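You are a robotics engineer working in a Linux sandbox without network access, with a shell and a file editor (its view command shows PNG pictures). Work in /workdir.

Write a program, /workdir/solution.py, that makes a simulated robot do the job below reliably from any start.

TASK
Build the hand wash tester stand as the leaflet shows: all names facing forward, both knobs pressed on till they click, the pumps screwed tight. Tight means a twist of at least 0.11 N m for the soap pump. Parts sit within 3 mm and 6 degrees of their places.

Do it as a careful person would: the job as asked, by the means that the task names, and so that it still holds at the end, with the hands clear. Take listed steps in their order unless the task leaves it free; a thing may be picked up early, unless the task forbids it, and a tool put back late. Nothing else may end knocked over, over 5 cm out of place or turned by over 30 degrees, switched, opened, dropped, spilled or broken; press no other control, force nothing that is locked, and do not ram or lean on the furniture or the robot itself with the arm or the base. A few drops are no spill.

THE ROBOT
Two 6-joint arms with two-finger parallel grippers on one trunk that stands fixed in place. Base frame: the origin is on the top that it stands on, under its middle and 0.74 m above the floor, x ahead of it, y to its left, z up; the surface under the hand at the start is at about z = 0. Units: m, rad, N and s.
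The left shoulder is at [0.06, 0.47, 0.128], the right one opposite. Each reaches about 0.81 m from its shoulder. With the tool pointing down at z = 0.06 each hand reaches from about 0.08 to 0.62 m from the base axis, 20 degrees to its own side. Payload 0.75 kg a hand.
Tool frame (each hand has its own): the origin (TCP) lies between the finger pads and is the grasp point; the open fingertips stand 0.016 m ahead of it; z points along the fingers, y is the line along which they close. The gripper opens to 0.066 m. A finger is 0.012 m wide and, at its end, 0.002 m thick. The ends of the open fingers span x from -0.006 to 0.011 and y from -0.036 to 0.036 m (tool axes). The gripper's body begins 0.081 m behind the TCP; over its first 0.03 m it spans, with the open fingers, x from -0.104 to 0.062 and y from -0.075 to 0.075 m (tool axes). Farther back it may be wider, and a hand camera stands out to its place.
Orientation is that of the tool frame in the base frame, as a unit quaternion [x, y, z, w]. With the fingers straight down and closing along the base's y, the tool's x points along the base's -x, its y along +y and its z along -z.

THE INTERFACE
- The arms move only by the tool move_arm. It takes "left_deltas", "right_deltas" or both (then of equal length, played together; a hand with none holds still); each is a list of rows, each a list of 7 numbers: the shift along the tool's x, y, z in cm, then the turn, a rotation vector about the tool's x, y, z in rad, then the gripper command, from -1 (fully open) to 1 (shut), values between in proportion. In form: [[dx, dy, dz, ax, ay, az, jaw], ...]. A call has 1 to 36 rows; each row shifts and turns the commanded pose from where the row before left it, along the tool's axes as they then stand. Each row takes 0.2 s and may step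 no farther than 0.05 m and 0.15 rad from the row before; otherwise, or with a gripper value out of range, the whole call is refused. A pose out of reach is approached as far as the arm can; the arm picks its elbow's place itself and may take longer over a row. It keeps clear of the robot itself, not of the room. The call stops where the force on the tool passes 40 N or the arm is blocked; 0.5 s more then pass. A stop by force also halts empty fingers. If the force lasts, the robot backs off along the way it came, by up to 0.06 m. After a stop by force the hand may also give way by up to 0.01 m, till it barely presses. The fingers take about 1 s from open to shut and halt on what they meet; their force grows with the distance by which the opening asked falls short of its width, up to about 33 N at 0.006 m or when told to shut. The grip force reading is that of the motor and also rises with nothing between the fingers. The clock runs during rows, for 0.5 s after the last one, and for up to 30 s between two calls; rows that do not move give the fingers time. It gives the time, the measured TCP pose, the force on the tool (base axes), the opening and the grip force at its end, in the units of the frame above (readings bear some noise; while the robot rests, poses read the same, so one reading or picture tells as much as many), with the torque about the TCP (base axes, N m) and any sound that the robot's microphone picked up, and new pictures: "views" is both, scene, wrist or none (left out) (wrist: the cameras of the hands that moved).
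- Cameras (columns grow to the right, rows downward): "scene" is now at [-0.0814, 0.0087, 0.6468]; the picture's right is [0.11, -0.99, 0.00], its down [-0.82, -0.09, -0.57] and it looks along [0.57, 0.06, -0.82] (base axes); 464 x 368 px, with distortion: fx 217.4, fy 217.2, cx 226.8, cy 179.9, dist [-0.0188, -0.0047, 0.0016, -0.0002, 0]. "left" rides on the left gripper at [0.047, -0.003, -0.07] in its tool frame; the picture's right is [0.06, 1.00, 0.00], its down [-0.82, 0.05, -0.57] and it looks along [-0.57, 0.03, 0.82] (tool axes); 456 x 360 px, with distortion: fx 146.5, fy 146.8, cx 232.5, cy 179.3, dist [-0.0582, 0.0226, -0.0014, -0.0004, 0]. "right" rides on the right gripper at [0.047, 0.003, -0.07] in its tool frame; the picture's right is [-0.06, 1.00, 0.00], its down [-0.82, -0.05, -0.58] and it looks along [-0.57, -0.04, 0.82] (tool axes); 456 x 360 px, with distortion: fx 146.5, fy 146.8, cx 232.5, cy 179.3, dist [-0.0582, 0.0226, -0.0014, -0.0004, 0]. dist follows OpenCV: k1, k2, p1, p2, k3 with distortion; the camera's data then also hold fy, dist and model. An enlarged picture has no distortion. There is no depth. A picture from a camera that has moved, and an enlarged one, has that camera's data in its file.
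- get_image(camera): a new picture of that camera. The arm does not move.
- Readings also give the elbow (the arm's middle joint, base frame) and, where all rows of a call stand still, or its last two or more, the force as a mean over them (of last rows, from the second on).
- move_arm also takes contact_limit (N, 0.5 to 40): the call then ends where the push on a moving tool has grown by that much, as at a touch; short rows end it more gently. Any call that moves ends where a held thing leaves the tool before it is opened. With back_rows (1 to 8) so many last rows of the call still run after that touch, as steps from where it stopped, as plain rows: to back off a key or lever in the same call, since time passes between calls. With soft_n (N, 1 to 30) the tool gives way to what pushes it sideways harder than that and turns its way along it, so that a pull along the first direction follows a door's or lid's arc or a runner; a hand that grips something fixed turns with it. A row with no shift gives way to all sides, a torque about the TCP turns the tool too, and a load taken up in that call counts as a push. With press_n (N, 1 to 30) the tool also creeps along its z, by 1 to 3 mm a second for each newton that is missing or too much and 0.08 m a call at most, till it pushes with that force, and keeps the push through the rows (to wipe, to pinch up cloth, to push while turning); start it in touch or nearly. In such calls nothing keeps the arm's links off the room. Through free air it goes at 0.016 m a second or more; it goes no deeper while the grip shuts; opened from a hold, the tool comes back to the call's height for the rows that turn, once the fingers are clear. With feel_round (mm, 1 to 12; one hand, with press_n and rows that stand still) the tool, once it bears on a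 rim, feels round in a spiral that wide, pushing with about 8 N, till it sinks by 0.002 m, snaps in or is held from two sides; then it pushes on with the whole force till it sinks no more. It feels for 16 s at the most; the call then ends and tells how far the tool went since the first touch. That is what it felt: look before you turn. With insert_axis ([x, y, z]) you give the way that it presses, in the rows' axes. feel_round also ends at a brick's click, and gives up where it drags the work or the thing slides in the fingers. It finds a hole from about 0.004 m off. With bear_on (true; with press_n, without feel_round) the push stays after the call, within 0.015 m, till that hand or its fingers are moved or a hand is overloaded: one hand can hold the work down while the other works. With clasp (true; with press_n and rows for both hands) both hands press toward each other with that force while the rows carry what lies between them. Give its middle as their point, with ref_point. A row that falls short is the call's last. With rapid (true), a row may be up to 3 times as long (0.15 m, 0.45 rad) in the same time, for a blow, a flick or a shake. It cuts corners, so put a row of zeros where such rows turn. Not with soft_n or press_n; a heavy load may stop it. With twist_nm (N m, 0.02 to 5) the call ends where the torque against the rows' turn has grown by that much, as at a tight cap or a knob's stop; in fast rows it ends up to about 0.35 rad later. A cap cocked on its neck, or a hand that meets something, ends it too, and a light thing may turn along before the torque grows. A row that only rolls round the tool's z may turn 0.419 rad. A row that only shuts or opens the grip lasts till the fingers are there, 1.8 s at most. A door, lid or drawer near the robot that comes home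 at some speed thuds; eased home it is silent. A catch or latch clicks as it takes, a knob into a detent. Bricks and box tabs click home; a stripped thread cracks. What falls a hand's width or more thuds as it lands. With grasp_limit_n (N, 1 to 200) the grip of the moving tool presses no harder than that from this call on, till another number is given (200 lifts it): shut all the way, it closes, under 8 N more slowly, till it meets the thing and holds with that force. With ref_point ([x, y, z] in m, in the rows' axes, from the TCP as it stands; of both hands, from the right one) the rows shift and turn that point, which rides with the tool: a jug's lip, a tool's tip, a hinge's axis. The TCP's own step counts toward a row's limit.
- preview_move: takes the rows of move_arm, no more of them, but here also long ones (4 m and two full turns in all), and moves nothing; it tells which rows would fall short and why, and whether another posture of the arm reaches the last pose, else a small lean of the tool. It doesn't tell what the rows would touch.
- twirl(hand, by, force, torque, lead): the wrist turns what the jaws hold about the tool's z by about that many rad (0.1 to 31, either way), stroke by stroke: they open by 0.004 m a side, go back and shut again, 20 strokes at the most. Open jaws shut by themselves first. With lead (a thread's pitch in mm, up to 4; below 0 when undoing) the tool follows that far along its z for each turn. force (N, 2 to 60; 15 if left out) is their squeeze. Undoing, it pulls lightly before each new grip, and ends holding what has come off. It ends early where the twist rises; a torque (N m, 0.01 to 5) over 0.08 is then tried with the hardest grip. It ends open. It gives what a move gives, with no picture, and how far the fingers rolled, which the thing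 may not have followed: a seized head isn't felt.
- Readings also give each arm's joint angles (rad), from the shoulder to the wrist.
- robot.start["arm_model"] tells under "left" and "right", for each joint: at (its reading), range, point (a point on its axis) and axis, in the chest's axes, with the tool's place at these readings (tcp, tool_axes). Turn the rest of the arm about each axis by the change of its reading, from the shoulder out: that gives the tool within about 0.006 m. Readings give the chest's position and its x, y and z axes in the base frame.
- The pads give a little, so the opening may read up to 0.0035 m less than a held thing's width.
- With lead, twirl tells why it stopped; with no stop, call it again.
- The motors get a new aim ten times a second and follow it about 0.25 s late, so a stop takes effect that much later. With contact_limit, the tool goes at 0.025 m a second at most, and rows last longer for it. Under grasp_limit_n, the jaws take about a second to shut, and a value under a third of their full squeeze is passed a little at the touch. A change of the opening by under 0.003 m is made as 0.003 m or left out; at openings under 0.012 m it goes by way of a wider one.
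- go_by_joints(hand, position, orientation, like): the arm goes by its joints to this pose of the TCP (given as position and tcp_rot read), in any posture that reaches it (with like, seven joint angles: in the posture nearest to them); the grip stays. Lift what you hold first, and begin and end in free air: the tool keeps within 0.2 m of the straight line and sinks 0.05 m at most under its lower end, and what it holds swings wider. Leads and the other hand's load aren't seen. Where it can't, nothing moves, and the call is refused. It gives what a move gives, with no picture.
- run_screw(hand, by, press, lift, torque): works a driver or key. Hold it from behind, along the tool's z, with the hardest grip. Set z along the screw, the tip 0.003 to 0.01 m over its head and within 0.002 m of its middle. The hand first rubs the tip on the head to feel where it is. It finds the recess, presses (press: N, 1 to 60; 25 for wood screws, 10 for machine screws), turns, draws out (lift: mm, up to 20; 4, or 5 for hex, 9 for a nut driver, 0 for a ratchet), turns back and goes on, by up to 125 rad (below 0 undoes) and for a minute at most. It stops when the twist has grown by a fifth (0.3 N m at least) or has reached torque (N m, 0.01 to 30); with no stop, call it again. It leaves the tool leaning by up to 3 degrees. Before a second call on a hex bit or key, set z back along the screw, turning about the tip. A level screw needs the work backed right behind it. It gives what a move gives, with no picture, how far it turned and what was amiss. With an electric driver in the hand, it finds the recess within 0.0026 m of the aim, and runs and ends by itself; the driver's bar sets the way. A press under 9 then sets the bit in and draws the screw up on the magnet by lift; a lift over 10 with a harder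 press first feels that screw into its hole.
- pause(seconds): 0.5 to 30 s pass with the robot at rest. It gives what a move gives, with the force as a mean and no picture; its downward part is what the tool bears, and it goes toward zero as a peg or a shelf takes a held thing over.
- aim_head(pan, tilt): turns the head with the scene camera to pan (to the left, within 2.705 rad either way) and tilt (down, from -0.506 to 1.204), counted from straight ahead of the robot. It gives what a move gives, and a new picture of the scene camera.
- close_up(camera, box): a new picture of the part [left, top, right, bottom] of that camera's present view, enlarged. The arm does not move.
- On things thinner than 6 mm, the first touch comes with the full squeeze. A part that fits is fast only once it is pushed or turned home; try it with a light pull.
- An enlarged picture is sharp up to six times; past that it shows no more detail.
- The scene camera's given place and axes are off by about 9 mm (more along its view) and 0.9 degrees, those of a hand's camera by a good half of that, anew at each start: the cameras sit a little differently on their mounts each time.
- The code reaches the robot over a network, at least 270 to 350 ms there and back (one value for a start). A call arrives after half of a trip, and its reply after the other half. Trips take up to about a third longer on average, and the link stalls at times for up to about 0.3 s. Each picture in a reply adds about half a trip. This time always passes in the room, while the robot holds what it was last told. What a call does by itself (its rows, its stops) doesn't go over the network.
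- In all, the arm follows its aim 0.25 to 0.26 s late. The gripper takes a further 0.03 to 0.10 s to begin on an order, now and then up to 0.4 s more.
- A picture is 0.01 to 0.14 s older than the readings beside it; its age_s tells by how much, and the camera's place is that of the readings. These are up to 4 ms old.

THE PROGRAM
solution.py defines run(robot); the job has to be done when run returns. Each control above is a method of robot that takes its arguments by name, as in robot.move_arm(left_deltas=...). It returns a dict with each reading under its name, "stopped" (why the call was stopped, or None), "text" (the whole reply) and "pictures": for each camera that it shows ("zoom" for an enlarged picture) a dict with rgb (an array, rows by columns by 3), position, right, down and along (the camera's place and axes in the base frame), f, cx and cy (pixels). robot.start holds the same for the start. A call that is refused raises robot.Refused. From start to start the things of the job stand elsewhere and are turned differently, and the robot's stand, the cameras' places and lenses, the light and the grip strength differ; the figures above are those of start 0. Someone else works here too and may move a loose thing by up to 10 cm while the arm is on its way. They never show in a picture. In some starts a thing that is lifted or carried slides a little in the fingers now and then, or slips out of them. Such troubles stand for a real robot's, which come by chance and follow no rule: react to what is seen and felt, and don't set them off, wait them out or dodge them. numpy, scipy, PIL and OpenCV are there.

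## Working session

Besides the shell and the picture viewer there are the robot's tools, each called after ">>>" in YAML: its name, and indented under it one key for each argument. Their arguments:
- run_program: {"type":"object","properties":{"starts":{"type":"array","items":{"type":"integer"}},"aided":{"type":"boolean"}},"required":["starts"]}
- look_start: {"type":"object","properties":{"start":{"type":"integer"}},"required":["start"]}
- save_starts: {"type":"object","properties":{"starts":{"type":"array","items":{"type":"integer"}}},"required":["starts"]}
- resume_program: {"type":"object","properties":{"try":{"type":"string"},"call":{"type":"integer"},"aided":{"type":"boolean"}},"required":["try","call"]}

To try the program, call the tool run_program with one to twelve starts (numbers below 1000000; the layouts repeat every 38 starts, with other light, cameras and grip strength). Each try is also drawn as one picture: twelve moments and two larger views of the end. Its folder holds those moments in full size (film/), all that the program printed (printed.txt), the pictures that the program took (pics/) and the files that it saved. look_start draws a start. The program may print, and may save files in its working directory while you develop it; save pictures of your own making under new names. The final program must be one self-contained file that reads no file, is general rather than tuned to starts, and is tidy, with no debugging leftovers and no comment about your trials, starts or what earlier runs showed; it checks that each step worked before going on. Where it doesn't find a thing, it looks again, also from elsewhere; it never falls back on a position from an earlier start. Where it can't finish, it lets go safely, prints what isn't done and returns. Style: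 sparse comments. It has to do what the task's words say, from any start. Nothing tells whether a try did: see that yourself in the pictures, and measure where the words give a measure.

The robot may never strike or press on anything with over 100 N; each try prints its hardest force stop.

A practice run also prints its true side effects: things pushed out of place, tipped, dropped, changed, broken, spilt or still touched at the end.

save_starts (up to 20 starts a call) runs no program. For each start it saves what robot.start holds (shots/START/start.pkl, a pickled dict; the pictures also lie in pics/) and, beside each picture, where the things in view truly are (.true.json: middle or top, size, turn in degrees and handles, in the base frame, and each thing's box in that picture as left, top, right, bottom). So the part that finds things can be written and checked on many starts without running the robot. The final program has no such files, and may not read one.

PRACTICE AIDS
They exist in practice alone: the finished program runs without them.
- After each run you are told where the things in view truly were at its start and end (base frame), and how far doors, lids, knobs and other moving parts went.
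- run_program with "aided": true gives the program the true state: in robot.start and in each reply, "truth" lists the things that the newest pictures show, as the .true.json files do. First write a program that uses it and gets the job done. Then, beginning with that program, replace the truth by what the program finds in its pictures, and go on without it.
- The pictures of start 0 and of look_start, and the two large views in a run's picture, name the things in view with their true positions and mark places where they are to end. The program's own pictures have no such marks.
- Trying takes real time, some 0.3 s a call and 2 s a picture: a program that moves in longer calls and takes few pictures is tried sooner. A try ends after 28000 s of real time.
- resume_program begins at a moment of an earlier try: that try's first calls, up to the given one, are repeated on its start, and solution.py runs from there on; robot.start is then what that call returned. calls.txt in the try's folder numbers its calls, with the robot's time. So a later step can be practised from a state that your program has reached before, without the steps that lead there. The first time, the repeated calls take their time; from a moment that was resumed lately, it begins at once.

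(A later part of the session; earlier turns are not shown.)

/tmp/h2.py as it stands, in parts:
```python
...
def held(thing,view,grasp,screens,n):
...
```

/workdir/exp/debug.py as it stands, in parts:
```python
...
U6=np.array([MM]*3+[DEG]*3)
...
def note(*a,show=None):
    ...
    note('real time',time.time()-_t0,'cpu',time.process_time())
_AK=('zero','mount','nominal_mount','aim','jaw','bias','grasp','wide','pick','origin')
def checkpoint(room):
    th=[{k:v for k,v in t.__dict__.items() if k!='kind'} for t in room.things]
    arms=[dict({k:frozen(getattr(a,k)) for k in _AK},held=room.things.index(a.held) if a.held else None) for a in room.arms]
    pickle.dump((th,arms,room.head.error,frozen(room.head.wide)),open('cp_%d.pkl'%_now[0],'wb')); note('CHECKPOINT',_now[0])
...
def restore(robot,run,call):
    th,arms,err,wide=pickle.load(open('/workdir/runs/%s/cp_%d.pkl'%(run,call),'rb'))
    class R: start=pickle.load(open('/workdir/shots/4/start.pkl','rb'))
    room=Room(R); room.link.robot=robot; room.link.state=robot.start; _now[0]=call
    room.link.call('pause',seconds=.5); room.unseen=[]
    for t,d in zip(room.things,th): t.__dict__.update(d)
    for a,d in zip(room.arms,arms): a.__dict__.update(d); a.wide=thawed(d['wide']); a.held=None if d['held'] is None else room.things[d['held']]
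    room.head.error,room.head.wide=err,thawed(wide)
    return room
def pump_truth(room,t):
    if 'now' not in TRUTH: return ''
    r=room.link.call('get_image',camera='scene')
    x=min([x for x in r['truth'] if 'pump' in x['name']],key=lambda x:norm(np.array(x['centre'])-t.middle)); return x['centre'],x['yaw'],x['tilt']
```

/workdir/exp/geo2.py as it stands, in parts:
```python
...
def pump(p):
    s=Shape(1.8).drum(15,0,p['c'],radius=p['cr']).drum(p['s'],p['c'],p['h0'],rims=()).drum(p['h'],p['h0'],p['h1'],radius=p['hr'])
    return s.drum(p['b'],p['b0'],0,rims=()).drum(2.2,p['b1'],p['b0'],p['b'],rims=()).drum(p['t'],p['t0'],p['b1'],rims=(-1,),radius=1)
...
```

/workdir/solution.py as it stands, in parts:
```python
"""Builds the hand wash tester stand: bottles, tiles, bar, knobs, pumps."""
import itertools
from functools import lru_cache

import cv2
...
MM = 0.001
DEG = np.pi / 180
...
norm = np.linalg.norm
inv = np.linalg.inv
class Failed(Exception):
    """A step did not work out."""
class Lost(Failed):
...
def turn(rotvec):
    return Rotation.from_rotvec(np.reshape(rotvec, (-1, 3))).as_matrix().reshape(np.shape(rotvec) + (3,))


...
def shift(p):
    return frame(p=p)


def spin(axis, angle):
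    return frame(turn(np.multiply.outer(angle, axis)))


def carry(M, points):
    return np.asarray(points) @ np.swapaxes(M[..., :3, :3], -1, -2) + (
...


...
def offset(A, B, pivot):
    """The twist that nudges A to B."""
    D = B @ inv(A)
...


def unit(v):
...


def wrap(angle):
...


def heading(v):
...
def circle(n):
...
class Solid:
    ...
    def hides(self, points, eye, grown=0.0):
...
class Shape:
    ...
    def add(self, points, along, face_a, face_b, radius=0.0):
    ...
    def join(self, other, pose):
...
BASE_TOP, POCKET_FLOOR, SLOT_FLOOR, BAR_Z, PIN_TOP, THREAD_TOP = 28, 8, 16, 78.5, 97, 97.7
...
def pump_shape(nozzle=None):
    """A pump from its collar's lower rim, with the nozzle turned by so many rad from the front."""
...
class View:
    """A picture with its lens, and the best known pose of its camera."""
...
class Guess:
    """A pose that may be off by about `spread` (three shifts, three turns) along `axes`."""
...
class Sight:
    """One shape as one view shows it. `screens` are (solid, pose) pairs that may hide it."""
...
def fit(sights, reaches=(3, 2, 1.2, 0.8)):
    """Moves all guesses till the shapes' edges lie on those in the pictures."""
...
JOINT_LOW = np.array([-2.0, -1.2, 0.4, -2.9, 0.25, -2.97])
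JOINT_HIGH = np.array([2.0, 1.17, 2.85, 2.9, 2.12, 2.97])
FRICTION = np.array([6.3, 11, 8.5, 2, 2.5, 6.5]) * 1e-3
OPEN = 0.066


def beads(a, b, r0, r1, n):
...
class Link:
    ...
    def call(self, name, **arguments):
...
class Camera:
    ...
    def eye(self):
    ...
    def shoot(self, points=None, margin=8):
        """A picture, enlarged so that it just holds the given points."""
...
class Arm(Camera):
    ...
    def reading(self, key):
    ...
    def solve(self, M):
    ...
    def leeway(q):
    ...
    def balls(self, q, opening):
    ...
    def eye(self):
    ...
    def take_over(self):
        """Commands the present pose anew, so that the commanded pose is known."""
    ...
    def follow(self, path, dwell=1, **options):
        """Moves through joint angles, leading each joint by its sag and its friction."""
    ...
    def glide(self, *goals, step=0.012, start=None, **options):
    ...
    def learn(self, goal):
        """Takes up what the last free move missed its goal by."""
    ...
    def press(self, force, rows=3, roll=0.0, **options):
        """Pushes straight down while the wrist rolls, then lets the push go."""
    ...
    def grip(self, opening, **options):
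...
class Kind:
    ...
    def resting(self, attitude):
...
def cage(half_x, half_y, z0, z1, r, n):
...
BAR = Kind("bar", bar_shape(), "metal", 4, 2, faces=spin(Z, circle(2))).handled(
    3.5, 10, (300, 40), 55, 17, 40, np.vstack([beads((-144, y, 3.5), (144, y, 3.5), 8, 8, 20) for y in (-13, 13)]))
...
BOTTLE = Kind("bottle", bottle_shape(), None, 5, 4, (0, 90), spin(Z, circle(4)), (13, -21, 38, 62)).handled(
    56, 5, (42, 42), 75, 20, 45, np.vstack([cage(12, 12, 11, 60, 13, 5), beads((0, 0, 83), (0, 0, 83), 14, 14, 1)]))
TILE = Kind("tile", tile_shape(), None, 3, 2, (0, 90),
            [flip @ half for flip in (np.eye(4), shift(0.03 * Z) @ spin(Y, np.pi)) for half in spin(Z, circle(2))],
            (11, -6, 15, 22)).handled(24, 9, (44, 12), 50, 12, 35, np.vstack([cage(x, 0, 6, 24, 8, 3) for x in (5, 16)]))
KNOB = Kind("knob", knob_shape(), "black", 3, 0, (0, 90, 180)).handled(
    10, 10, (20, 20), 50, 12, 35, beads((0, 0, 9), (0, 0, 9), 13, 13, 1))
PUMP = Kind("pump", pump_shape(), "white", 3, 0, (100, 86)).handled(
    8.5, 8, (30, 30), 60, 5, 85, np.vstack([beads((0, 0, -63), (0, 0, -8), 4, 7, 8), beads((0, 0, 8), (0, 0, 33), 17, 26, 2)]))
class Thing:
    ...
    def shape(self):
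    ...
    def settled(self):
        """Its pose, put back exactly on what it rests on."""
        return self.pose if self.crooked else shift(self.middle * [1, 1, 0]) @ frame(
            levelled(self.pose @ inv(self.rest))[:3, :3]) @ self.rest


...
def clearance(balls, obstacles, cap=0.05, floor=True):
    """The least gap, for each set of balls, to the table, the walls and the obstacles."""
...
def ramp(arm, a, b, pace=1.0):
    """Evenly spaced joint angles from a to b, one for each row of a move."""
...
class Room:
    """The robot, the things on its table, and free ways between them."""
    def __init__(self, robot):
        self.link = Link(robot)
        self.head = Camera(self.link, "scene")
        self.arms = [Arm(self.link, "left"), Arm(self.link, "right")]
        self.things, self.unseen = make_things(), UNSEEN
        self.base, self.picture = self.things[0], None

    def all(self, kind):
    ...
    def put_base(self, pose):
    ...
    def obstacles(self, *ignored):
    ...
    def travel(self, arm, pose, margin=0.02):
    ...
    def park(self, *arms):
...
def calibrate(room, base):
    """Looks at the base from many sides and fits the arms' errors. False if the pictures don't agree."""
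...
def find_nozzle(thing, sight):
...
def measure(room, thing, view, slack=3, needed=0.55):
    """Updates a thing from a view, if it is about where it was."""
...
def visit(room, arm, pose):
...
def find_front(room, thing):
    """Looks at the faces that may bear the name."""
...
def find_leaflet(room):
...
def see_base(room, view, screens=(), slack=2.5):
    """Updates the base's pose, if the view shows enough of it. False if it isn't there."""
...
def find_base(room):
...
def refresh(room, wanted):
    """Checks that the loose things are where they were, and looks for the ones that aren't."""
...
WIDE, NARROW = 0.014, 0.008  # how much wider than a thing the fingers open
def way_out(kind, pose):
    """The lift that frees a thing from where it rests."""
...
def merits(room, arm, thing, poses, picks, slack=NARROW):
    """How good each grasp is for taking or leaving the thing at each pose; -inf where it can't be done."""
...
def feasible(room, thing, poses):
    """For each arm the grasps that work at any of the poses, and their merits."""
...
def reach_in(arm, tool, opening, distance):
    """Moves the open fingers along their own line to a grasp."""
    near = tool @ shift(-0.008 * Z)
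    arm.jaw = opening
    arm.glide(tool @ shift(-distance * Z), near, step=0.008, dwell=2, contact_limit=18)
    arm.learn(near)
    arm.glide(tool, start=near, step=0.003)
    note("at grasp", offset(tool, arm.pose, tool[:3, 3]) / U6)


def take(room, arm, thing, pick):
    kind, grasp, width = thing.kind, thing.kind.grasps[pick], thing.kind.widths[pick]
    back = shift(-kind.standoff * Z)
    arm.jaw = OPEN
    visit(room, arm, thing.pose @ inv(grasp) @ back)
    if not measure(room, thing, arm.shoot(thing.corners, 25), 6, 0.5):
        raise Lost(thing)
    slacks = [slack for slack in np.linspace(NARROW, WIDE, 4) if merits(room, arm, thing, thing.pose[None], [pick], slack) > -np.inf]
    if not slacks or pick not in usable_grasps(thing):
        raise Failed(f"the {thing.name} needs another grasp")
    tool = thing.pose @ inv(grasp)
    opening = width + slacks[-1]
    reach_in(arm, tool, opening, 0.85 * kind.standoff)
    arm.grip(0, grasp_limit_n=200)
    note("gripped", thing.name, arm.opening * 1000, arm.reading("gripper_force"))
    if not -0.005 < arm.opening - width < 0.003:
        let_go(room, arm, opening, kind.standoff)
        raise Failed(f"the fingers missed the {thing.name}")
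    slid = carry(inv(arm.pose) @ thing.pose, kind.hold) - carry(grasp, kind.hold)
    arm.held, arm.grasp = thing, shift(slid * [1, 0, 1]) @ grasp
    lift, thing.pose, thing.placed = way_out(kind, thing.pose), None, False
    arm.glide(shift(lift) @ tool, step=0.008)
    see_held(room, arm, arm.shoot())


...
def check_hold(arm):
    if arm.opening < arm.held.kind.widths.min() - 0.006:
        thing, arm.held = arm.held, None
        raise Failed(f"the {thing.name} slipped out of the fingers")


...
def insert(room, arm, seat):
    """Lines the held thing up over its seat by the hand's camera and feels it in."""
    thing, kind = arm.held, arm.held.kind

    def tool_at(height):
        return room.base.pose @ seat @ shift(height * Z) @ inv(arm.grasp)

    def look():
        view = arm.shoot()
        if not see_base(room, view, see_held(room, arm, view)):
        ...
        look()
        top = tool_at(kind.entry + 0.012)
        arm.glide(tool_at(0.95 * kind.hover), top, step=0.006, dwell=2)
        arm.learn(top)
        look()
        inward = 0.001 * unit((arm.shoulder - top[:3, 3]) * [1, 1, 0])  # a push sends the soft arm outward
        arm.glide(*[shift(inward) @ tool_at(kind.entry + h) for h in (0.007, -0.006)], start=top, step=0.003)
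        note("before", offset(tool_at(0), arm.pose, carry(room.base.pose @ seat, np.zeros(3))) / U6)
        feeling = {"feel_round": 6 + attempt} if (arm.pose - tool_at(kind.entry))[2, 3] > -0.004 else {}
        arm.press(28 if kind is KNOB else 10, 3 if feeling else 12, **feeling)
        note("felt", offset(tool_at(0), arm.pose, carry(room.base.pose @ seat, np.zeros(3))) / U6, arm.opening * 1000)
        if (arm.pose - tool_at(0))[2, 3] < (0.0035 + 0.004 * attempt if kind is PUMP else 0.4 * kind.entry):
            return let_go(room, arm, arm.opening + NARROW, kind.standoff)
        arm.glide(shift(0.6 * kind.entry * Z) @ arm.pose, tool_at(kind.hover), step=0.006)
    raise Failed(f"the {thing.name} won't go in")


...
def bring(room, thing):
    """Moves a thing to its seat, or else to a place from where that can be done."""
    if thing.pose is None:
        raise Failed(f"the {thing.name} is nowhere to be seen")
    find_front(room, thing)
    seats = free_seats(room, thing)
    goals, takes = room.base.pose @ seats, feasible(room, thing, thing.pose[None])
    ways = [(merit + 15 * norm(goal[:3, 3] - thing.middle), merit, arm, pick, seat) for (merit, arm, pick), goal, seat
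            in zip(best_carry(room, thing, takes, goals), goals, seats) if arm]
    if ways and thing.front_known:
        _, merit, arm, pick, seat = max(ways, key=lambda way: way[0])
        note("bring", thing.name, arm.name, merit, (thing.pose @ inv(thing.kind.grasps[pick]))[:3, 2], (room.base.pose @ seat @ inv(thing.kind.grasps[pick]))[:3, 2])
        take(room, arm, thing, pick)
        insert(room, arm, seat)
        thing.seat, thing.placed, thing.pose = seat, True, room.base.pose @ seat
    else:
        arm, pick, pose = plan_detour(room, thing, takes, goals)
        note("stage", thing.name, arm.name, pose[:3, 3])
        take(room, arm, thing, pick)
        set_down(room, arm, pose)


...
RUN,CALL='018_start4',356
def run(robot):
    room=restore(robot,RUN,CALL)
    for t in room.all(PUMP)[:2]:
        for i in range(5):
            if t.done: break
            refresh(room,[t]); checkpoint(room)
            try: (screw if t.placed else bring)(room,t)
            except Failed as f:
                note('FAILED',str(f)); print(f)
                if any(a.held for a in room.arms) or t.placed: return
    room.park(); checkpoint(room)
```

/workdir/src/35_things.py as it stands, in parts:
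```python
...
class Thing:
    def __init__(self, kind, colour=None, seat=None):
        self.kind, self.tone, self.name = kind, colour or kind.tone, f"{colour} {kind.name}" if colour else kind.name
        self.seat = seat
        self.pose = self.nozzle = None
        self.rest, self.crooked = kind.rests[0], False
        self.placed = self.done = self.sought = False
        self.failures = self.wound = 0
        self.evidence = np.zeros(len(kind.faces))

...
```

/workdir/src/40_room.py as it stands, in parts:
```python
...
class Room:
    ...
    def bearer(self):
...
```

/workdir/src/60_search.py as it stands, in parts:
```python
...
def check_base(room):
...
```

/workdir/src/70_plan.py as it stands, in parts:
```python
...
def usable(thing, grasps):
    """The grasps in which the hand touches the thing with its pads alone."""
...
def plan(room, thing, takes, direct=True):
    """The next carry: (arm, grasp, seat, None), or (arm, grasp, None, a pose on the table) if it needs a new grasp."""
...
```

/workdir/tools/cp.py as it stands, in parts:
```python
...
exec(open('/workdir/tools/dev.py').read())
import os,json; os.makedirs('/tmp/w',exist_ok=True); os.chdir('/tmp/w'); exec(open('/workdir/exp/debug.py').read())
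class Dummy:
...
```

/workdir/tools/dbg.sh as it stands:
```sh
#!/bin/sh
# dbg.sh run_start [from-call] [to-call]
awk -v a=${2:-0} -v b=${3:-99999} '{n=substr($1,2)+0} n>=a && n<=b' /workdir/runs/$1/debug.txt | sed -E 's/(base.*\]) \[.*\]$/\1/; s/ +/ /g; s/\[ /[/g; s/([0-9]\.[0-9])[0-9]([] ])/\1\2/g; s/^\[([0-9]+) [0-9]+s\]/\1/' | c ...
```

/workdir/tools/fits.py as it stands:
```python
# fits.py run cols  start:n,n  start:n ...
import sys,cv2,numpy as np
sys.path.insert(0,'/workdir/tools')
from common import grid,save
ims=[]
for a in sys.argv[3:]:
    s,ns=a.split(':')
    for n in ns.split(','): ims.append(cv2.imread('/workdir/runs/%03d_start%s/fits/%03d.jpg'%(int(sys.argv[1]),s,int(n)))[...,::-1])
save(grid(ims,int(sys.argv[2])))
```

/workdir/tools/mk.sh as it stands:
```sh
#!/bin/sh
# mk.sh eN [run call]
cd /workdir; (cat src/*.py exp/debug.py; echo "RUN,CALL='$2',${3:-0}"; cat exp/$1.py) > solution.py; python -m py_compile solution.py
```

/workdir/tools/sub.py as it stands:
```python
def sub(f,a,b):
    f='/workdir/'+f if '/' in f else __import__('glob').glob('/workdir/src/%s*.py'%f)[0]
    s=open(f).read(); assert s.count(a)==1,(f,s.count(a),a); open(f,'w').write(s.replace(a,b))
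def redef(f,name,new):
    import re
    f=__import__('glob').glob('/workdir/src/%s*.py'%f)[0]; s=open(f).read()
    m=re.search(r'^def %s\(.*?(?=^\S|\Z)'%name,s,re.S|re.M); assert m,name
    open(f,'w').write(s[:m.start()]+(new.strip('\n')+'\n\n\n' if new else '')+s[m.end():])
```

```bash
cd /workdir; cat > src/80_handling.py <<'E'
# ---------------------------------------------------------------- taking and placing

def refit(room, thing, view, pose, spread, axes):
    """Fits a thing that most likely is at `pose`, but may have got off by about `spread`."""
    screens, rng = room.screens(thing), np.random.default_rng(0)

    def trial(spread, start, reaches):
        guess = Guess(pose, spread, carry(pose, thing.kind.hold), axes)
        guess.u += start
        sight = Sight(view, thing.shape, thing.tone, guess, screens=screens)
        fit([sight], reaches)
        return sight

    still, moved = trial(np.minimum(spread, (1, 1, 1, 0.3, 0.3, 0.3)), 0, (1.5, 1, 0.8)), []
    for k in range(16):
        moved.append(trial(spread, rng.uniform(-1, 1, 6) * min(k, 1 + k / 12), (3, 2, 1.2, 0.8)))
        if max(moved[-1].share, still.share) > 0.8:
            break
    best = max(moved, key=lambda sight: sight.share - 0.01 * np.sum(sight.thing.u ** 2))
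    return best if best.share > max(still.share + 0.12, 0.65) and best.count > 12 else still


def check_hold(arm):
    if arm.opening < arm.held.kind.width(arm.grasp) - 0.008:
        thing, arm.held = arm.held, None
        raise Failed(f"the {thing.name} slipped out of the fingers")


def see_held(room, arm, view):
    """Updates how the held thing sits in the fingers. Returns what it hides."""
    check_hold(arm)
    thing = arm.held
    sight = refit(room, thing, view, view.tool @ arm.grasp, (4, 0.6, 4, 1.5, 8, 1.5), view.tool[:3, :3])
    note("held", thing.name, sight.share, sight.count, offset(arm.grasp, inv(view.tool) @ sight.thing.pose, carry(arm.grasp, thing.kind.hold)) / U6, show=[sight])
    if sight.share > 0.55:
        arm.grasp = inv(view.tool) @ sight.thing.pose
    return [(solid, view.tool @ arm.grasp) for solid in thing.shape.solids]


def reach_in(arm, tool, opening, distance):
    """Moves the fingers along their own line to a pose."""
    near = tool @ shift(-0.008 * Z)
    arm.jaw = opening
    arm.glide(tool @ shift(-distance * Z), near, step=0.008, dwell=2, contact_limit=18)
    arm.learn(near)
    arm.glide(tool, start=near, step=0.003)
    note("at grasp", offset(tool, arm.pose, tool[:3, 3]) / U6)


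def take(room, arm, thing, grasp):
    kind, width = thing.kind, thing.kind.width(grasp)
    arm.jaw = OPEN
    visit(room, arm, thing.pose @ inv(grasp) @ shift(-kind.standoff * Z))
    if not measure(room, thing, arm.shoot(thing.corners, 25), 6, 0.5):
        raise Lost(thing)
    slacks = [s for s in np.linspace(NARROW, WIDE, 4) if merits(room, arm, thing, thing.pose[None], grasp[None], s) > -np.inf]
    if not slacks or not len(usable(thing, grasp[None])):
        raise Failed(f"the {thing.name} needs another grasp")
    tool = thing.pose @ inv(grasp)
    reach_in(arm, tool, width + slacks[-1], 0.85 * kind.standoff)
    arm.grip(0, grasp_limit_n=200)
    note("gripped", thing.name, arm.opening * 1000, arm.reading("gripper_force"))
    if not -0.005 < arm.opening - width < 0.003:
        raise Failed(f"the fingers missed the {thing.name}")
    slid = carry(inv(arm.pose) @ thing.pose, kind.hold) - carry(grasp, kind.hold)
    arm.held, arm.grasp, arm.origin = thing, shift(slid * [1, 0, 1]) @ grasp, shift(way_out(kind, thing.pose)) @ tool
    thing.pose, thing.crooked = None, False
    arm.glide(arm.origin, step=0.008)
    see_held(room, arm, arm.shoot())


def let_go(arm, distance):
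    thing, arm.held = arm.held, None
    if thing:
        thing.pose = arm.pose @ arm.grasp
    arm.grip(arm.opening + NARROW + MM)
    arm.glide(arm.pose @ shift(-distance * Z), step=0.01)


def look_at_stand(room, arm):
    view = arm.shoot()
    if not see_base(room, view, see_held(room, arm, view) if arm.held else ()):
        raise Lost(room.base)
    return view


def check_seat(room, arm, thing):
    """Looks whether a thing that was let go sits in its place."""
    arm.grip(OPEN)
    view = look_at_stand(room, arm)
    sight = refit(room, thing, view, thing.pose, (2, 2, 4, 5, 5, 3), np.eye(3))
    error = offset(thing.pose, sight.thing.pose, thing.middle)
    note("seated", thing.name, sight.share, sight.cover, error / U6, show=[sight])
    if sight.share > 0.7 and (norm(error[:3]) > 0.004 or norm(error[3:]) > 7 * DEG):
        thing.pose, thing.placed, thing.crooked = sight.thing.pose, False, True
        raise Failed(f"the {thing.name} sits badly")


def insert(room, arm, seat):
    """Lines the held thing up over its seat by the hand's camera and feels it in."""
    thing, kind, clicks = arm.held, arm.held.kind, room.link.clicks

    def tool_at(height):
        return room.base.pose @ seat @ shift(height * Z) @ inv(arm.grasp)

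    def look():
        look_at_stand(room, arm)
        if np.any(np.abs(offset(planned, tool_at(0), planned[:3, 3])) > np.repeat([0.01, 6 * DEG], 3)):
            raise Failed(f"the {thing.name} has slid in the fingers")

    planned = tool_at(0)
    visit(room, arm, tool_at(kind.hover))
    for attempt in range(3):
        look()
        top = tool_at(kind.entry + 0.012)
        arm.glide(tool_at(0.95 * kind.hover), top, step=0.006, dwell=2)
        arm.learn(top)
        look()
        inward = 0.001 * unit((arm.shoulder - top[:3, 3]) * [1, 1, 0])  # a push sends the soft arm outward
        arm.glide(*[shift(inward) @ tool_at(kind.entry + h) for h in (0.007, -0.006)], start=top, step=0.003)
        note("before", offset(tool_at(0), arm.pose, carry(room.base.pose @ seat, np.zeros(3))) / U6)
        feeling = {"feel_round": 6 + attempt} if (arm.pose - tool_at(kind.entry))[2, 3] > -0.004 else {}
        arm.press(28 if kind is KNOB else 10, 3 if feeling else 12, **feeling)
        note("felt", offset(tool_at(0), arm.pose, carry(room.base.pose @ seat, np.zeros(3))) / U6, arm.opening * 1000)
        check_hold(arm)
        clicked = kind is KNOB and room.link.clicks > clicks
        if clicked or (arm.pose - tool_at(0))[2, 3] < (0.0035 + 0.004 * attempt if kind is PUMP else 0.45 * kind.entry):
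            thing.seat, thing.placed = seat, True
            let_go(arm, kind.standoff)
            room.put_base(room.base.pose)
            thing.done = clicked
            return check_seat(room, arm, thing) if kind.sides else None
        arm.glide(shift(0.6 * kind.entry * Z) @ arm.pose, tool_at(kind.hover), step=0.006)
    raise Failed(f"the {thing.name} won't go in")


def set_down(room, arm, pose):
    thing, kind = arm.held, arm.held.kind
    visit(room, arm, shift(0.035 * Z) @ pose @ inv(arm.grasp))
    see_held(room, arm, arm.shoot())
    near = shift(0.008 * Z) @ pose @ inv(arm.grasp)
    arm.glide(near, step=0.006, dwell=2)
    arm.learn(near)
    arm.glide(shift(-0.0095 * Z) @ near, start=near, step=0.003)
    let_go(arm, kind.standoff)
    arm.grip(OPEN)
    thing.pose, thing.rest = pose, kind.resting(pose)
    if not measure(room, thing, arm.shoot(thing.corners, 25), 5, 0.5):
        raise Lost(thing)


def bring(room, thing):
    """Moves a thing to its seat, or else to a place from where that can be done."""
    fresh = not room.bearer
    if fresh:
        if thing.pose is None:
            raise Failed(f"the {thing.name} is nowhere to be seen")
        find_front(room, thing)
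        arm, grasp, _, _ = plan(room, thing, feasible(room, thing, thing.pose[None]))
        note("take", thing.name, arm.name, thing.middle, (thing.pose @ inv(grasp))[:3, 2])
        take(room, arm, thing, grasp)
    arm = room.bearer
    _, _, seat, pose = plan(room, thing, {arm: (arm.grasp[None], 0)}, fresh or thing.failures % 2)
    if seat is None:
        note("stage", pose[:3, 3])
        thing.detours += 1
        set_down(room, arm, pose)
    else:
        note("insert", seat[0, 3], (room.base.pose @ seat @ inv(arm.grasp))[:3, 2])
        insert(room, arm, seat)


def check_name(room, thing):
    """Reads once more, on the stand, which way a name faces."""
    thing.evidence = np.where(thing.kind.faces[:, 2, 2] > 0, 0.3 * thing.evidence, -10)
    measure(room, thing, room.head.shoot(thing.corners, 4), 1)
    note("name", thing.name, thing.evidence)
    room.put_base(room.base.pose)
    if thing.evidence.max() > max(thing.evidence[0], 0) + 1:
        thing.placed, thing.crooked = False, True
        raise Failed(f"the name on the {thing.name} doesn't face forward")
    thing.done = True


def from_above(room, arm, thing, height, angles, opening):
    """Upright poses of the pads' middle over a thing on the stand, and their joint angles; only the free ones."""
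    tools = shift(thing.pose[:3, 3] + height * Z) @ spin(Z, angles) @ spin(Y, np.pi) @ shift(-PADS)
    q = arm.solve(tools)
    free = (arm.leeway(q - arm.zero) > 0.02) & (clearance(arm.balls(q, opening), room.obstacles(thing)) > 0)
    return tools[free], q[free]


def nearest_arm(room, thing, height):
    for arm in sorted(room.arms, key=lambda arm: norm(arm.shoulder - thing.middle)):
        if len(from_above(room, arm, thing, height, circle(12), 0)[0]):
            return arm
    raise Failed(f"no hand reaches over the {thing.name}")


def press_home(room, knob):
    """Pushes a knob that hasn't clicked with the shut fingers."""
    arm, clicks = nearest_arm(room, knob, 0.045), room.link.clicks
    tools, q = from_above(room, arm, knob, 0.045, circle(12), 0)
    tool = tools[np.argmin(np.abs(q[:, 5]))]
    arm.jaw = 0.002
    visit(room, arm, shift(0.04 * Z) @ tool)
    before = knob.middle
    look_at_stand(room, arm)
    reach_in(arm, shift(knob.middle - before) @ tool, 0.002, 0.03)
    arm.press(12, 8)
    arm.press(30, 15)
    note("pressed", (arm.pose - tool)[:3, 3] / MM, room.link.clicks - clicks)
    knob.done = room.link.clicks > clicks or arm.pose[2, 3] < tool[2, 3] - 0.0105 and knob.failures > 1
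    arm.glide(shift(0.04 * Z) @ tool)
    if not knob.done:
        raise Failed("the knob didn't click")


E
cat > src/85_screwing.py <<'E'
# ---------------------------------------------------------------- screwing pumps on

THREAD, PITCH, COLLAR = 4 * np.pi, 0.004 / (2 * np.pi), 0.022


def nozzle_angle(pump):
    """How far the nozzle of a pump on the stand is turned from the front, anticlockwise."""
    return wrap(heading(pump.seat[:3, 0]) + (pump.nozzle or 0))


def advance(room, pump, angle, threaded):
    """Books a clockwise turn of a pump on the stand."""
    pump.wound = max(pump.wound + angle * threaded, 0)
    height = THREAD_TOP * MM - min(pump.wound, THREAD) * PITCH
    pump.seat = shift((*pump.seat[:2, 3], height)) @ spin(Z, nozzle_angle(pump) - angle)
    pump.pose, pump.nozzle = room.base.pose @ pump.seat, 0


def see_pump(room, arm, pump):
    """Looks down on a pump on its bottle, for where its nozzle points."""
    look_at_stand(room, arm)
    advance(room, pump, 0, False)
    view, screens = arm.shoot(carry(pump.pose, cage(26, 26, 0, 42, 0, 2)[:, :3])), room.screens(pump)
    pump.nozzle, fits = None, []
    sight = refit(room, pump, view, pump.pose, (1.5, 1.5, 3, 3, 3, 0), np.eye(3))
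    find_nozzle(pump, sight)
    for nozzle in (0, pump.nozzle or 0):
        fits.append(Sight(view, pump_shape(0), "white", Guess(sight.thing.pose @ spin(Z, nozzle), (1, 1, 2, 2, 2, 8)), screens=screens))
        fit(fits[-1:], (2, 1.2, 0.8))
    best, pump.nozzle = fits[int(fits[1].share > fits[0].share + 0.04)], 0
    error = offset(pump.pose, best.thing.pose, pump.pose[:3, 3])
    note("pump", [round(float(s.share), 2) for s in fits], error / U6, show=[best])
    if best.share < 0.45:
        raise Lost(pump) if pump.failures % 2 and not pump.wound else Failed("the pump isn't seen on its bottle")
    advance(room, pump, -error[5], pump.wound > 0)


def over_collar(room, arm, pump, first_turn):
    """Where to grip the collar: beside the nozzle, with the longest stroke left after a first turn."""
    angles = heading(pump.pose[:3, 1]) + (pump.nozzle or 0) + np.add.outer([0, np.pi], np.linspace(-0.3, 0.3, 13)).ravel()
    tools, q = from_above(room, arm, pump, COLLAR, angles, 0.042)
    if not len(tools):
        raise Failed("no hand reaches over that pump")
    return tools[np.argmin((q[:, 5] - arm.zero[5] + first_turn - JOINT_LOW[5] - 0.03) % (2 * np.pi))]


def stroke_left(arm):
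    return JOINT_HIGH[5] - 0.02 + arm.zero[5] - arm.q[5]


def roll(room, arm, pump, angle, pace, twist):
    """Turns the gripped collar along its thread. True if that ends because the twist has grown by so much."""
    start = arm.q[5]
    angle = np.clip(angle, JOINT_LOW[5] + arm.zero[5] - start, stroke_left(arm))
    reply = arm.press(3, int(abs(angle) / pace) + 3, angle, twist_nm=twist, ref_point=PADS.tolist())
    advance(room, pump, arm.q[5] - start, True)
    note("rolled", arm.q[5] - start, pump.wound, (carry(arm.pose, PADS) - pump.pose[:3, 3] - COLLAR * Z) / MM, arm.reading("torque")[2], pump_truth(room, pump))
    if arm.opening < 0.026:
        raise Failed("the fingers came off the pump")
    return "torque" in (reply["stopped"] or "")


def face_front(room, arm, pump):
    """Lifts the gripped pump off its thread and puts it back with the nozzle forward, as the thread is two whole turns."""
    start, up = arm.pose, shift(0.011 * Z)
    end = start @ shift(PADS) @ spin(Z, nozzle_angle(pump) - 2 * DEG) @ shift(-PADS)
    arm.glide(up @ start, step=0.003)
    arm.follow(ramp(arm, arm.solve(up @ start), arm.solve(up @ end)))
    advance(room, pump, nozzle_angle(pump) - 2 * DEG, False)
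    arm.glide(shift(-0.002 * Z) @ end, start=up @ end, step=0.003)
    note("lowered", (arm.pose - end)[:3, 3] / MM, pump_truth(room, pump))
    arm.press(6, 6)
    if (arm.pose - end)[2, 3] > 0.002:
        arm.press(10, feel_round=5)
    note("reseated", (arm.pose - end)[:3, 3] / MM, pump_truth(room, pump))


def wind(room, arm, pump):
    """One stroke with the collar gripped: fast while the thread runs free, slowly at its end. True if it is tight."""
    early = pump.wound < THREAD - 0.6 and roll(room, arm, pump, THREAD - 0.4 - pump.wound, 0.12, 0.16)
    if stroke_left(arm) < 1.2 or not (roll(room, arm, pump, 1.5, 0.05, 0.16) and roll(room, arm, pump, 0.4, 0.04, 0.18)):
        return False
    if early and pump.wound < 0.4 * THREAD:
        roll(room, arm, pump, -pump.wound, 0.08, 0.14)
        pump.wound, pump.crooked = 0, True
        raise Failed("the pump jams on its thread")
    return True


def screw(room, pump):
    """Screws a pump tight, with a new grip for each stroke."""
    arm, above, tight = nearest_arm(room, pump, COLLAR), shift(0.05 * Z), False
    arm.jaw = OPEN
    visit(room, arm, above @ over_collar(room, arm, pump, nozzle_angle(pump) * (not pump.wound)))
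    for stroke in range(9):
        see_pump(room, arm, pump)
        if tight:
            pump.done = True
            return
        askew = not pump.wound and (pump.crooked or abs(nozzle_angle(pump) - 2 * DEG) > 3 * DEG) and stroke < 2
        tool = over_collar(room, arm, pump, nozzle_angle(pump) * askew)
        room.travel(arm, above @ tool, 0.008)
        reach_in(arm, tool, 0.042, 0.045)
        arm.grip(0, grasp_limit_n=12 + 5 * max(stroke - 4, 0))
        note("collar", arm.opening * 1000, (arm.pose - tool)[:3, 3] / MM, nozzle_angle(pump), pump.wound, pump_truth(room, pump))
        if not 0.026 < arm.opening < 0.033:
            raise Failed("the fingers missed the pump's collar")
        if askew:
            pump.crooked = False
            face_front(room, arm, pump)
        else:
            tight = wind(room, arm, pump)
        let_go(arm, 0.05)
    raise Failed("the pump doesn't get tight")


E
cat > src/90_job.py <<'E'
# ---------------------------------------------------------------- the job

def get_ready(room):
    room.park()
    room.head.wide = View(room.link.call("aim_head", pan=0, tilt=1.0)["pictures"]["scene"])
    find_leaflet(room)
    find_base(room)
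    if not calibrate(room, room.base):
        raise Failed("the hands' pictures of the base don't agree")
    room.ready = True


def next_thing(room):
    """In the leaflet's order; within a step, far places first, and things that gave trouble last."""
    for kind in (BOTTLE, TILE, BAR, KNOB, PUMP):
        things = [thing for thing in room.all(kind) if not thing.done]
        if things:
            def rank(thing):
                far = carry(room.base.pose, thing.seat[:3, 3])[1] if kind.sides and room.base.pose is not None else 0
                return thing.failures + thing.detours - 3 * thing.placed, far
            return room.bearer.held if room.bearer else min(things, key=rank)


def work_on(room, thing):
    if room.bearer:
        check_base(room)
    else:
        refresh(room, thing)
    checkpoint(room)  # note(
    if not thing.placed:
        bring(room, thing)
    elif thing.kind is BAR:
        thing.done = True
    else:
        {KNOB: press_home, PUMP: screw}.get(thing.kind, check_name)(room, thing)


def recover(room):
    """Frees the hands after a failed step. A thing that is still held stays in the hand."""
    for arm in room.arms:
        with suppress(Failed):
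            arm.take_over()
            if arm.held:
                arm.grip(0)
                check_hold(arm)
        for _ in range(4 if arm.held else 2):
            with suppress(Failed):
                if arm.pose[2, 3] < 0.2:
                    if not arm.held and arm.jaw < arm.opening - 0.002:
                        arm.grip(arm.opening + NARROW)
                    arm.glide(shift(0.025 * Z) @ arm.pose if arm.held else arm.pose @ shift(-0.03 * Z))


def leave(room):
    """Puts down what is still held and takes the hands away."""
    arm = room.bearer
    if arm:
        with suppress(Failed):
            room.park(arm)
            arm.glide(shift(-way_out(arm.held.kind, arm.origin @ arm.grasp)) @ arm.origin, step=0.005, contact_limit=18)
        with suppress(Failed):
            let_go(arm, 0.06)
    for arm in room.arms:
        with suppress(Failed):
            room.park(arm)


def carry_out(room):
    while thing := next_thing(room) if room.ready else room.base:
        if thing.failures + thing.detours > 8:
            return
        try:
            work_on(room, thing) if room.ready else get_ready(room)
        except Failed as failure:
            print(f"{thing.name}: {failure}")
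            note("FAILED", thing.name, str(failure))
            thing.failures += 1
            recover(room)


def run(robot):
    room = Room(robot)
    for arm in room.arms:
        arm.take_over()
    carry_out(room)
    leave(room)
    undone = [thing.name for thing in room.things if thing.kind in (BOTTLE, TILE, BAR, KNOB, PUMP) and not thing.done]
    print("Not done: " + ", ".join(undone) if undone else "The stand is built.")
    finale(room)  # note(
E
python - <<'E'
exec(open('/workdir/tools/sub.py').read())
sub('00','import itertools\n','import itertools\nfrom contextlib import suppress\n')
sub('30','OPEN = 0.066\n','OPEN = 0.066\nPADS = 0.003 * X\n')
sub('35','self.failures = self.wound = 0','self.failures = self.detours = self.wound = 0')
sub('35','return self.pose if self.crooked else','return self.pose if self.crooked or self.placed else')
sub('exp/debug.py',"_AK=('zero','mount','nominal_mount','aim','jaw','bias','grasp','wide','pick','origin')","_AK=('zero','mount','nominal_mount','aim','jaw','bias','grasp','wide','origin')")
sub('exp/debug.py',"room.unseen=[]\n","room.unseen=[]; room.ready=True\n")
sub('40','self.base, self.picture = self.things[0], None','self.base, self.picture, self.ready = self.things[0], None, False')
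open('/workdir/exp/debug.py','a').write('''def finale(room):
    checkpoint(room)
    if room.base.pose is not None:
        v=room.head.shoot(carry(room.base.pose,cage(160,55,0,140,0,2)[:,:3]),0); cv2.imwrite('end.png',v.raw['rgb'][...,::-1])
    note('END real',time.time()-_t0,'cpu',time.process_time())
''')
open('/workdir/exp/full.py','w').write('')
open('/workdir/exp/res.py','w').write('''def run(robot):
    room=restore(robot,RUN,CALL)
    if RUN<'021':
        for t in room.things: t.done=t.done or t.placed and t.kind is not PUMP
    carry_out(room); leave(room); finale(room)
''')
E
tools/mk.sh res 020_start4 358; python -m pyflakes solution.py | head
```

```text
python3.13: No module named pyflakes
```

>>> resume_program:
  try: "020_start4"
  call: 358
  aided: true

```text
start 4: the program ran to its end; ended at 1986 s after 404 calls; force stops 0; side effects: none; picture: runs/021_start4/film.png
truly, at the start (base frame, m): tester base middle [0.319, 0.011, 0.048], turned -86.0 degrees; pink tester bottle middle [0.506, 0.274, 0.047], turned -123.0 degrees; pink scent tile middle [0.277, 0.234, 0.015], turned -164.0 degrees; yellow tester bottle middle [0.583, 0.388, 0.047], turned 126.0 degrees; yellow scent tile middle [0.134, 0.235, 0.015], turned -175.0 degrees; green tester bottle middle [0.358, 0.386, 0.047], turned -39.0 degrees; green scent tile middle [0.131, 0.134, 0.015], turned -101.0 degrees; purple tester bottle middle [0.395, 0.225, 0.047], turned -23.0 degrees; purple scent tile middle [0.115, 0.024, 0.015], turned 142.0 degrees; locking bar middle [0.447, -0.029, 0.015], turned -86.0 degrees; soap pump middle [0.453, -0.367, 0.019], turned 77.0 degrees; soap pump middle [0.217, -0.097, 0.019], turned -55.0 degrees; soap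 pump middle [0.229, -0.252, 0.019], turned -143.0 degrees; soap pump middle [0.385, -0.38, 0.019], turned -143.0 degrees; locking knob middle [0.202, 0.046, 0.009], turned 50.0 degrees; locking knob middle [0.189, -0.194, 0.009], turned 79.0 degrees
truly, at the end (base frame, m): tester base middle [0.316, 0.009, 0.048], turned -87.0 degrees; pink tester bottle middle [0.327, 0.1, 0.055], turned -87.0 degrees; pink scent tile middle [0.276, 0.097, 0.031], turned -87.0 degrees; yellow tester bottle middle [0.33, 0.039, 0.055], turned -87.0 degrees; yellow scent tile middle [0.28, 0.036, 0.031], turned -87.0 degrees; green tester bottle middle [0.333, -0.021, 0.055], turned -87.0 degrees; green scent tile middle [0.282, -0.023, 0.031], turned -87.0 degrees; purple tester bottle middle [0.336, -0.08, 0.055], turned -88.0 degrees; purple scent tile middle [0.286, -0.083, 0.031], turned -87.0 degrees; locking bar middle [0.332, 0.009, 0.082], turned -87.0 degrees; soap pump middle [0.331, -0.082, 0.077], turned -78.0 degrees; soap pump middle [0.322, 0.097, 0.077], turned -58.0 degrees; soap pump middle [0.328, -0.021, 0.077], turned -87.0 degrees; soap pump middle [0.325, 0.039, 0.077], turned -87.0 degrees; locking knob middle [0.339, -0.126, 0.095], turned 163.0 degrees; locking knob middle [0.325, 0.145, 0.095], turned 15.0 degrees
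pump: stopped in row 6 (right hand): the force on the tool changed by as much as was asked; the commanded pose now lies on the row's line, as far along as the tool got
```

```bash
cd /workdir; tools/dbg.sh 021_start4 | grep -v -e ' base ' -e 'at grasp' | sed "s/>> move_arm {'press_n': 3, //; s/, 'ref_point.*} / /; s/(.* hand): the torque grew.*//" | head -120
```

```text
360 CHECKPOINT 360
363#3 pump [0.97, 0.9] [0.2 0.5 -1. 0.2 -0.2 -0.4]
368 collar 29.4 [1.1 -0.5 0.8] -1.186 0.0 ([0.328, 0.106, 0.085], -155.0, 1)
372 lowered [0.0 -1.5 3.9] ([0.324, 0.097, 0.089], -84.0, 2)
375 >> move_arm {'press_n': 10, 'feel_round': 5} the left: [0.0039, 0.0006, -0.0042]
377 reseated [4.0 -0.8 -0.1] ([0.325, 0.098, 0.0], -83.0, 7)
381#5 pump [0.65, 0.6] [0. 0.2 -0.8 -0.1 1.1 0.0]
386 collar 29.4 [-1.2 -2.2 -0.1] 0.036 0.0 ([0.323, 0.096, 0.085], -61.0, 1)
390 rolled 4.279 4.279 [-0.9 -2.6 -1.4] -0.0 ([0.333, 0.095, 0.082], 54.0, 1)
394#7 pump [0.9, 0.9] [1.2 0.3 0.6 0.0 0.2 0.4]
400 collar 29.4 [-0.4 -0.2 0.6] 2.048 4.271 ([0.332, 0.097, 0.082], 54.0, 0)
404 rolled 5.866 10.137 [0.5 -2.5 -0.4] -0.0 ([0.333, 0.097, 0.079], 77.0, 1)
408#9 pump [0.98, 0.9] [1.3 0.4 -0.0 0.0 0.0 0.6]
413 collar 29.4 [-0.3 -0.6 -0.4] 2.476 10.125 ([0.334, 0.098, 0.078], 77.0, 1)
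416 rolled 2.027 12.152 [0.3 -1.2 -0.6] -0.0 ([0.325, 0.094, 0.077], -39.0, 1)
417 'twist_nm': 0.16 stopped in row 11 
419 rolled 0.423 12.575 [-0.1 -2. -1.1] -0.0 ([0.324, 0.095, 0.077], -55.0, 1)
420 'twist_nm': 0.18 stopped in row 3 
422 rolled 0.046 12.622 [-0.3 -2.0 -1.2] 0.0 ([0.324, 0.095, 0.077], -58.0, 1)
426#11 pump [0.87, 0.9] [1.1 1.1 -0.6 -0.0 0.1 30.0]
428 CHECKPOINT 428
428 take pump right [0.3 -0.3 0.0] [0.6 -0.0 -0.7]
430#13 measure pump 0.773 1.0 [1.3 2.3 3.8 -0.1 -2.0 -0.6]
433 gripped pump 28.8 33.2
435#14 held pump 0.836 61 [-0.0 -0.0 -1.0 -0.0 2.3 0.2]
435 insert -0.0 [0.8 0.2 -0.5]
437#15 held pump 0.676 50 [0.0 0.0 0.2 -0.0 -0.0 -0.0]
439#17 held pump 0.671 47 [-0.0 0.0 -0.0 -0.0 -0.0 -0.0]
440 before [1.8 -1.3 5.0 0.4 -0.3 -0.2]
441 >> move_arm {'press_n': 10, 'feel_round': 6} the right: [-0.0008, -0.0005, -0.0051] | stopped in row 3 (right hand): SANK.
442 felt [1.0 0.6 -0.2 1.0 -1.2 0.6] 28.8
446 CHECKPOINT 446
449#21 pump [0.94, 0.9] [0.7 0.9 -0.0 0.1 0.2 -3.8]
454 collar 29.4 [0.4 -0.4 1.0] -1.377 0.0 ([0.33, 0.047, 0.085], -169.0, 1)
458 lowered [1.3 -0.6 4.0] ([0.326, 0.038, 0.089], -89.0, 1)
461 >> move_arm {'press_n': 10, 'feel_round': 5} the left: [-0.0038, 0.0037, -0.0055] | stopped in row 3 (left hand): SANK.
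463 reseated [-2. 2. -1.3] ([0.324, 0.04, 0.085], -87.0, 1)
467#23 pump [0.94, 0.9] [-0.1 0.2 -0.2 -0.2 0.0 -2.5]
472 collar 29.2 [1.6 0.0 -1.2 ] -0.009 0.0 ([0.325, 0.04, 0.085], -87.0, 1)
476 rolled 4.309 4.309 [-1.4 -0.2 -2.8] 0.0 ([0.335, 0.034, 0.082], 29.0, 2)
480#25 pump [0.94, 0.9] [1.2 0.2 -0.7 -0.5 0.4 2.8]
486 collar 29.2 [1.6 -0.3 -0.9] 2.014 4.2 ([0.336, 0.035, 0.082], 30.0, 1)
490 rolled 5.836 10.096 [0.5 -1.4 -2.3] -0.1 ([0.337, 0.036, 0.078], 54.0, 1)
494#27 pump [0.96, 0.9] [1.3 0.1 -0.7 -0.3 0.5 -0.4]
499 collar 29.4 [1.2 0.6 1.3] 2.453 10.105 ([0.336, 0.037, 0.078], 54.0, 0)
502 rolled 2.0 12.155 [0.3 -1.5 1.2] 0.0 ([0.327, 0.037, 0.077], -63.0, 1)
503 'twist_nm': 0.16 stopped in row 11 
505 rolled 0.447 12.602 [-0.7 -1.8 0.2] 0.0 ([0.327, 0.038, 0.077], -81.0, 1)
506 'twist_nm': 0.18 stopped in row 6 
508 rolled 0.1 12.712 [-1.0 -1.4 -0.1] 0.0 ([0.327, 0.039, 0.077], -86.0, 1)
512#29 pump [0.88, 0.9] [1.6 1.0 -0.7 -0.2 0.0 9.5]
514 CHECKPOINT 514
514 take pump right [0.2 -0.2 0.0] [0.6 -0.0 -0.7]
516#31 measure pump 0.816 1.0 [1.7 0.9 1.4 -0.2 -2.7 -0.1]
519 gripped pump 29.0 33.5
521#32 held pump 0.771 64 [-0.2 0.1 -0.0 -0.0 0.0 -0.0]
521 insert 0.0 [0.8 0.0 -0.5 ]
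523#33 held pump 0.765 62 [-0.2 -0.1 0.4 -1.5 -0.6 0.7]
525#35 held pump 0.859 61 [-0.0 -0.0 -0.1 -0.0 -0.0 0.0]
526 before [-0.5 -0.8 -0.4 -0.0 0.0 -0.0]
528 felt [2.6 0.6 -1.1 0.7 -1.7 0.1] 29.0
532 CHECKPOINT 532
535#39 pump [0.92, 0.8] [0.9 0.2 0.2 0.1 0.2 -1.9]
540 collar 29.4 [0.8 -0.7 2.9] -1.605 0.0 ([0.336, -0.014, 0.085], 179.0, 0)
544 lowered [0.5 -0.4 0.6] ([0.33, -0.021, 0.085], -86.0, 1)
547 reseated [1.8 1.2 -0.4] ([0.331, -0.02, 0.085], -86.0, 0)
551#41 pump [0.87, 0.8] [0.8 0.6 -0.3 -0.4 -0.3 2.4 ]
556 collar 29.4 [-0.5 -1.3 -1.7] 0.077 0.0 ([0.33, -0.021, 0.085], -86.0, 1)
560 rolled 5.551 5.551 [2.0 0.0 -6.3] -0.0 ([0.334, -0.023, 0.082], -36.0, 2)
564#43 pump [0.94, 0.9] [-0.4 0.7 -0.2 -0.1 -0.7 3.9]
570 collar 29.2 [-1.2 1.0 1.2] 0.878 5.482 ([0.332, -0.023, 0.081], -36.0, 0)
574 rolled 5.861 11.343 [0.8 -0.3 0.5] 0.0 ([0.335, -0.025, 0.078], -12.0, 1)
578#45 pump [0.96, 0.9] [-0.6 0.4 -0.3 -0.0 -0.8 -0.2 ]
583 collar 29.2 [0.1 0.0 -1.6] 1.297 11.346 ([0.335, -0.025, 0.078], -12.0, 1)
586 rolled 0.812 12.158 [-0.2 0.6 -1.7] 0.0 ([0.331, -0.022, 0.077], -57.0, 1)
587 'twist_nm': 0.16 stopped in row 12 
589 rolled 0.498 12.656 [0.5 0.9 -2.3] 0.0 ([0.331, -0.02, 0.077], -81.0, 1)
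592 rolled 0.388 13.044 [3.4 0.1 -3.7] 0.0 ([0.33, -0.02, 0.077], -83.0, 0)
596#47 pump [0.88, 0.9] [-0.8 -0.3 -0.4 -0.0 -0.1 26.4 ]
601 collar 29.2 [0.2 1.3 4.7] 0.0 12.583 ([0.329, -0.021, 0.077], -82.0, 1)
602 'twist_nm': 0.16 stopped in row 9 
604 rolled 0.319 12.902 [2.6 0.6 4.0] 0.0 ([0.33, -0.019, 0.077], -87.0, 0)
607 rolled 0.396 13.298 [6.5 -1.1 3.3] 0.0 ([0.33, -0.019, 0.077], -88.0, 1)
611#49 pump [0.86, 0.9] [0.1 0.0 -0.1 -0.4 -0.4 36.4]
616 collar 29.2 [-0.5 1.6 1.2] -0.018 12.662 ([0.33, -0.019, 0.077], -87.0, 1)
617 'twist_nm': 0.16 stopped in row 3 
619 rolled 0.036 12.698 [-0.5 0.7 1.4] -0.0 ([0.329, -0.02, 0.077], -86.0, 1)
620 'twist_nm': 0.18 stopped in row 4 
622 rolled 0.056 12.753 [1.0 0.8 1.0] 0.0 ([0.33, -0.02, 0.077], -87.0, 0)
626#51 pump [0.99, 0.8] [0.5 0.3 -0.2 -0.2 -0.3 6.4]
628 CHECKPOINT 628
628 take pump right [0.4 -0.3 0.0] [-0.4 -0.2 -0.8]
630#53 measure pump 0.628 1.0 [-10.6 -3.6 1.2 1.8 -2.6 0.1]
633 gripped pump 28.1 32.8
635#54 held pump 0.773 75 [10.2 -0.1 -4.2 0.8 0.7 1.3]
635 insert 0.0 [0.9 0.0 -0.3]
638#55 held pump 0.851 86 [0.0 0.2 -3.1 0.8 -2.2 -0.5]
640#57 held pump 0.867 65 [0.0 0.1 -0.0 0.0 0.0 0. ]
641 before [0.2 0.3 5.0 0.2 -0.7 0.1]
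642 >> move_arm {'press_n': 10, 'feel_round': 6} the right: [-0.0006, -0.0002, -0.0042]
643 felt [-0.2 0.1 0.0 0.9 -0.4 -0.6] 27.4
647 CHECKPOINT 647
650#61 pump [0.69, 0.9] [0.9 0.4 -0.1 1.1 -0.3 -94.5]
655 collar 29.2 [-1.2 1.4 0.4] -1.824 0.0 ([0.339, -0.074, 0.085], 170.0, 2)
659 lowered [0.6 0.3 3.7] ([0.333, -0.078, 0.0], -84.0, 0)
662 >> move_arm {'press_n': 10, 'feel_round': 5} the right: [0.0045, 0.0026, -0.0066] | stopped in row 3 (right hand): SANK.
664 reseated [6.2 4.1 -2.9] ([0.332, -0.078, 0.092], -80.0, 17)
668#63 pump [0.61, 0.7] [-0.5 1.6 -0.5 -4.2 3.2 81.6]
674 collar 29.4 [1.0 1.7 0.1] 1.459 0.0 ([0.335, -0.075, 0.085], -146.0, 0)
679 lowered [1.7 1.0 4.4] ([0.342, -0.075, 0.089], 132.0, 2)
682 >> move_arm {'press_n': 10, 'feel_round': 5} the right: [0.0038, 0.0009, -0.0102] | stopped in row 3 (right hand): SANK.
684 reseated [5.8 2.1 -5.6] ([0.339, -0.076, 0.087], 129.0, 16)
688#65 pump [0.79, 0.9] [0.2 0.0 -1.0 0.0 -0.0 -87.4]
690 >> move_arm {'contact_limit': 18} stopped in row 6 (right hand): the force on the tool changed by as much as was asked; the commanded pose now lies on the row's line, as far along as the tool got
690 FAILED pump stopped in row 6 (right hand): the force on the tool changed by as much as was asked; the commanded pose now lies on the row's line, as far along as the tool got
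696 CHECKPOINT 696
699#68 pump [0.79, 0.9] [-0.7 0.0 0.1 0.2 -0.7 -65.0]
704 collar 29.2 [-0.0 0.7 -0.1] -2.627 0.0 ([0.342, -0.077, 0.085], 123.0, 0)
708 lowered [0.1 0.6 1.1] ([0.328, -0.082, 0.088], -81.0, 11)
711 reseated [0. 0.4 -0.5] ([0.332, -0.08, 0.085], -83.0, 1)
```

View /workdir/runs/021_start4/end.png

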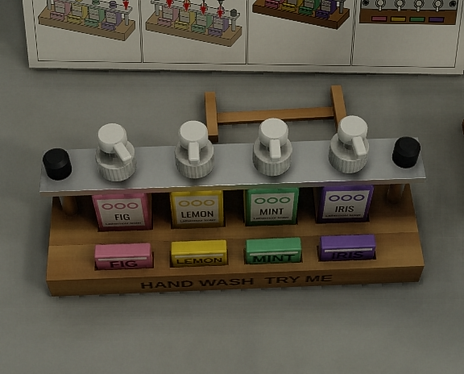

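```bash
cd /workdir; python tools/fits.py 21 3 4:5,53,54,63,65,13
```

```text
(no output)
```

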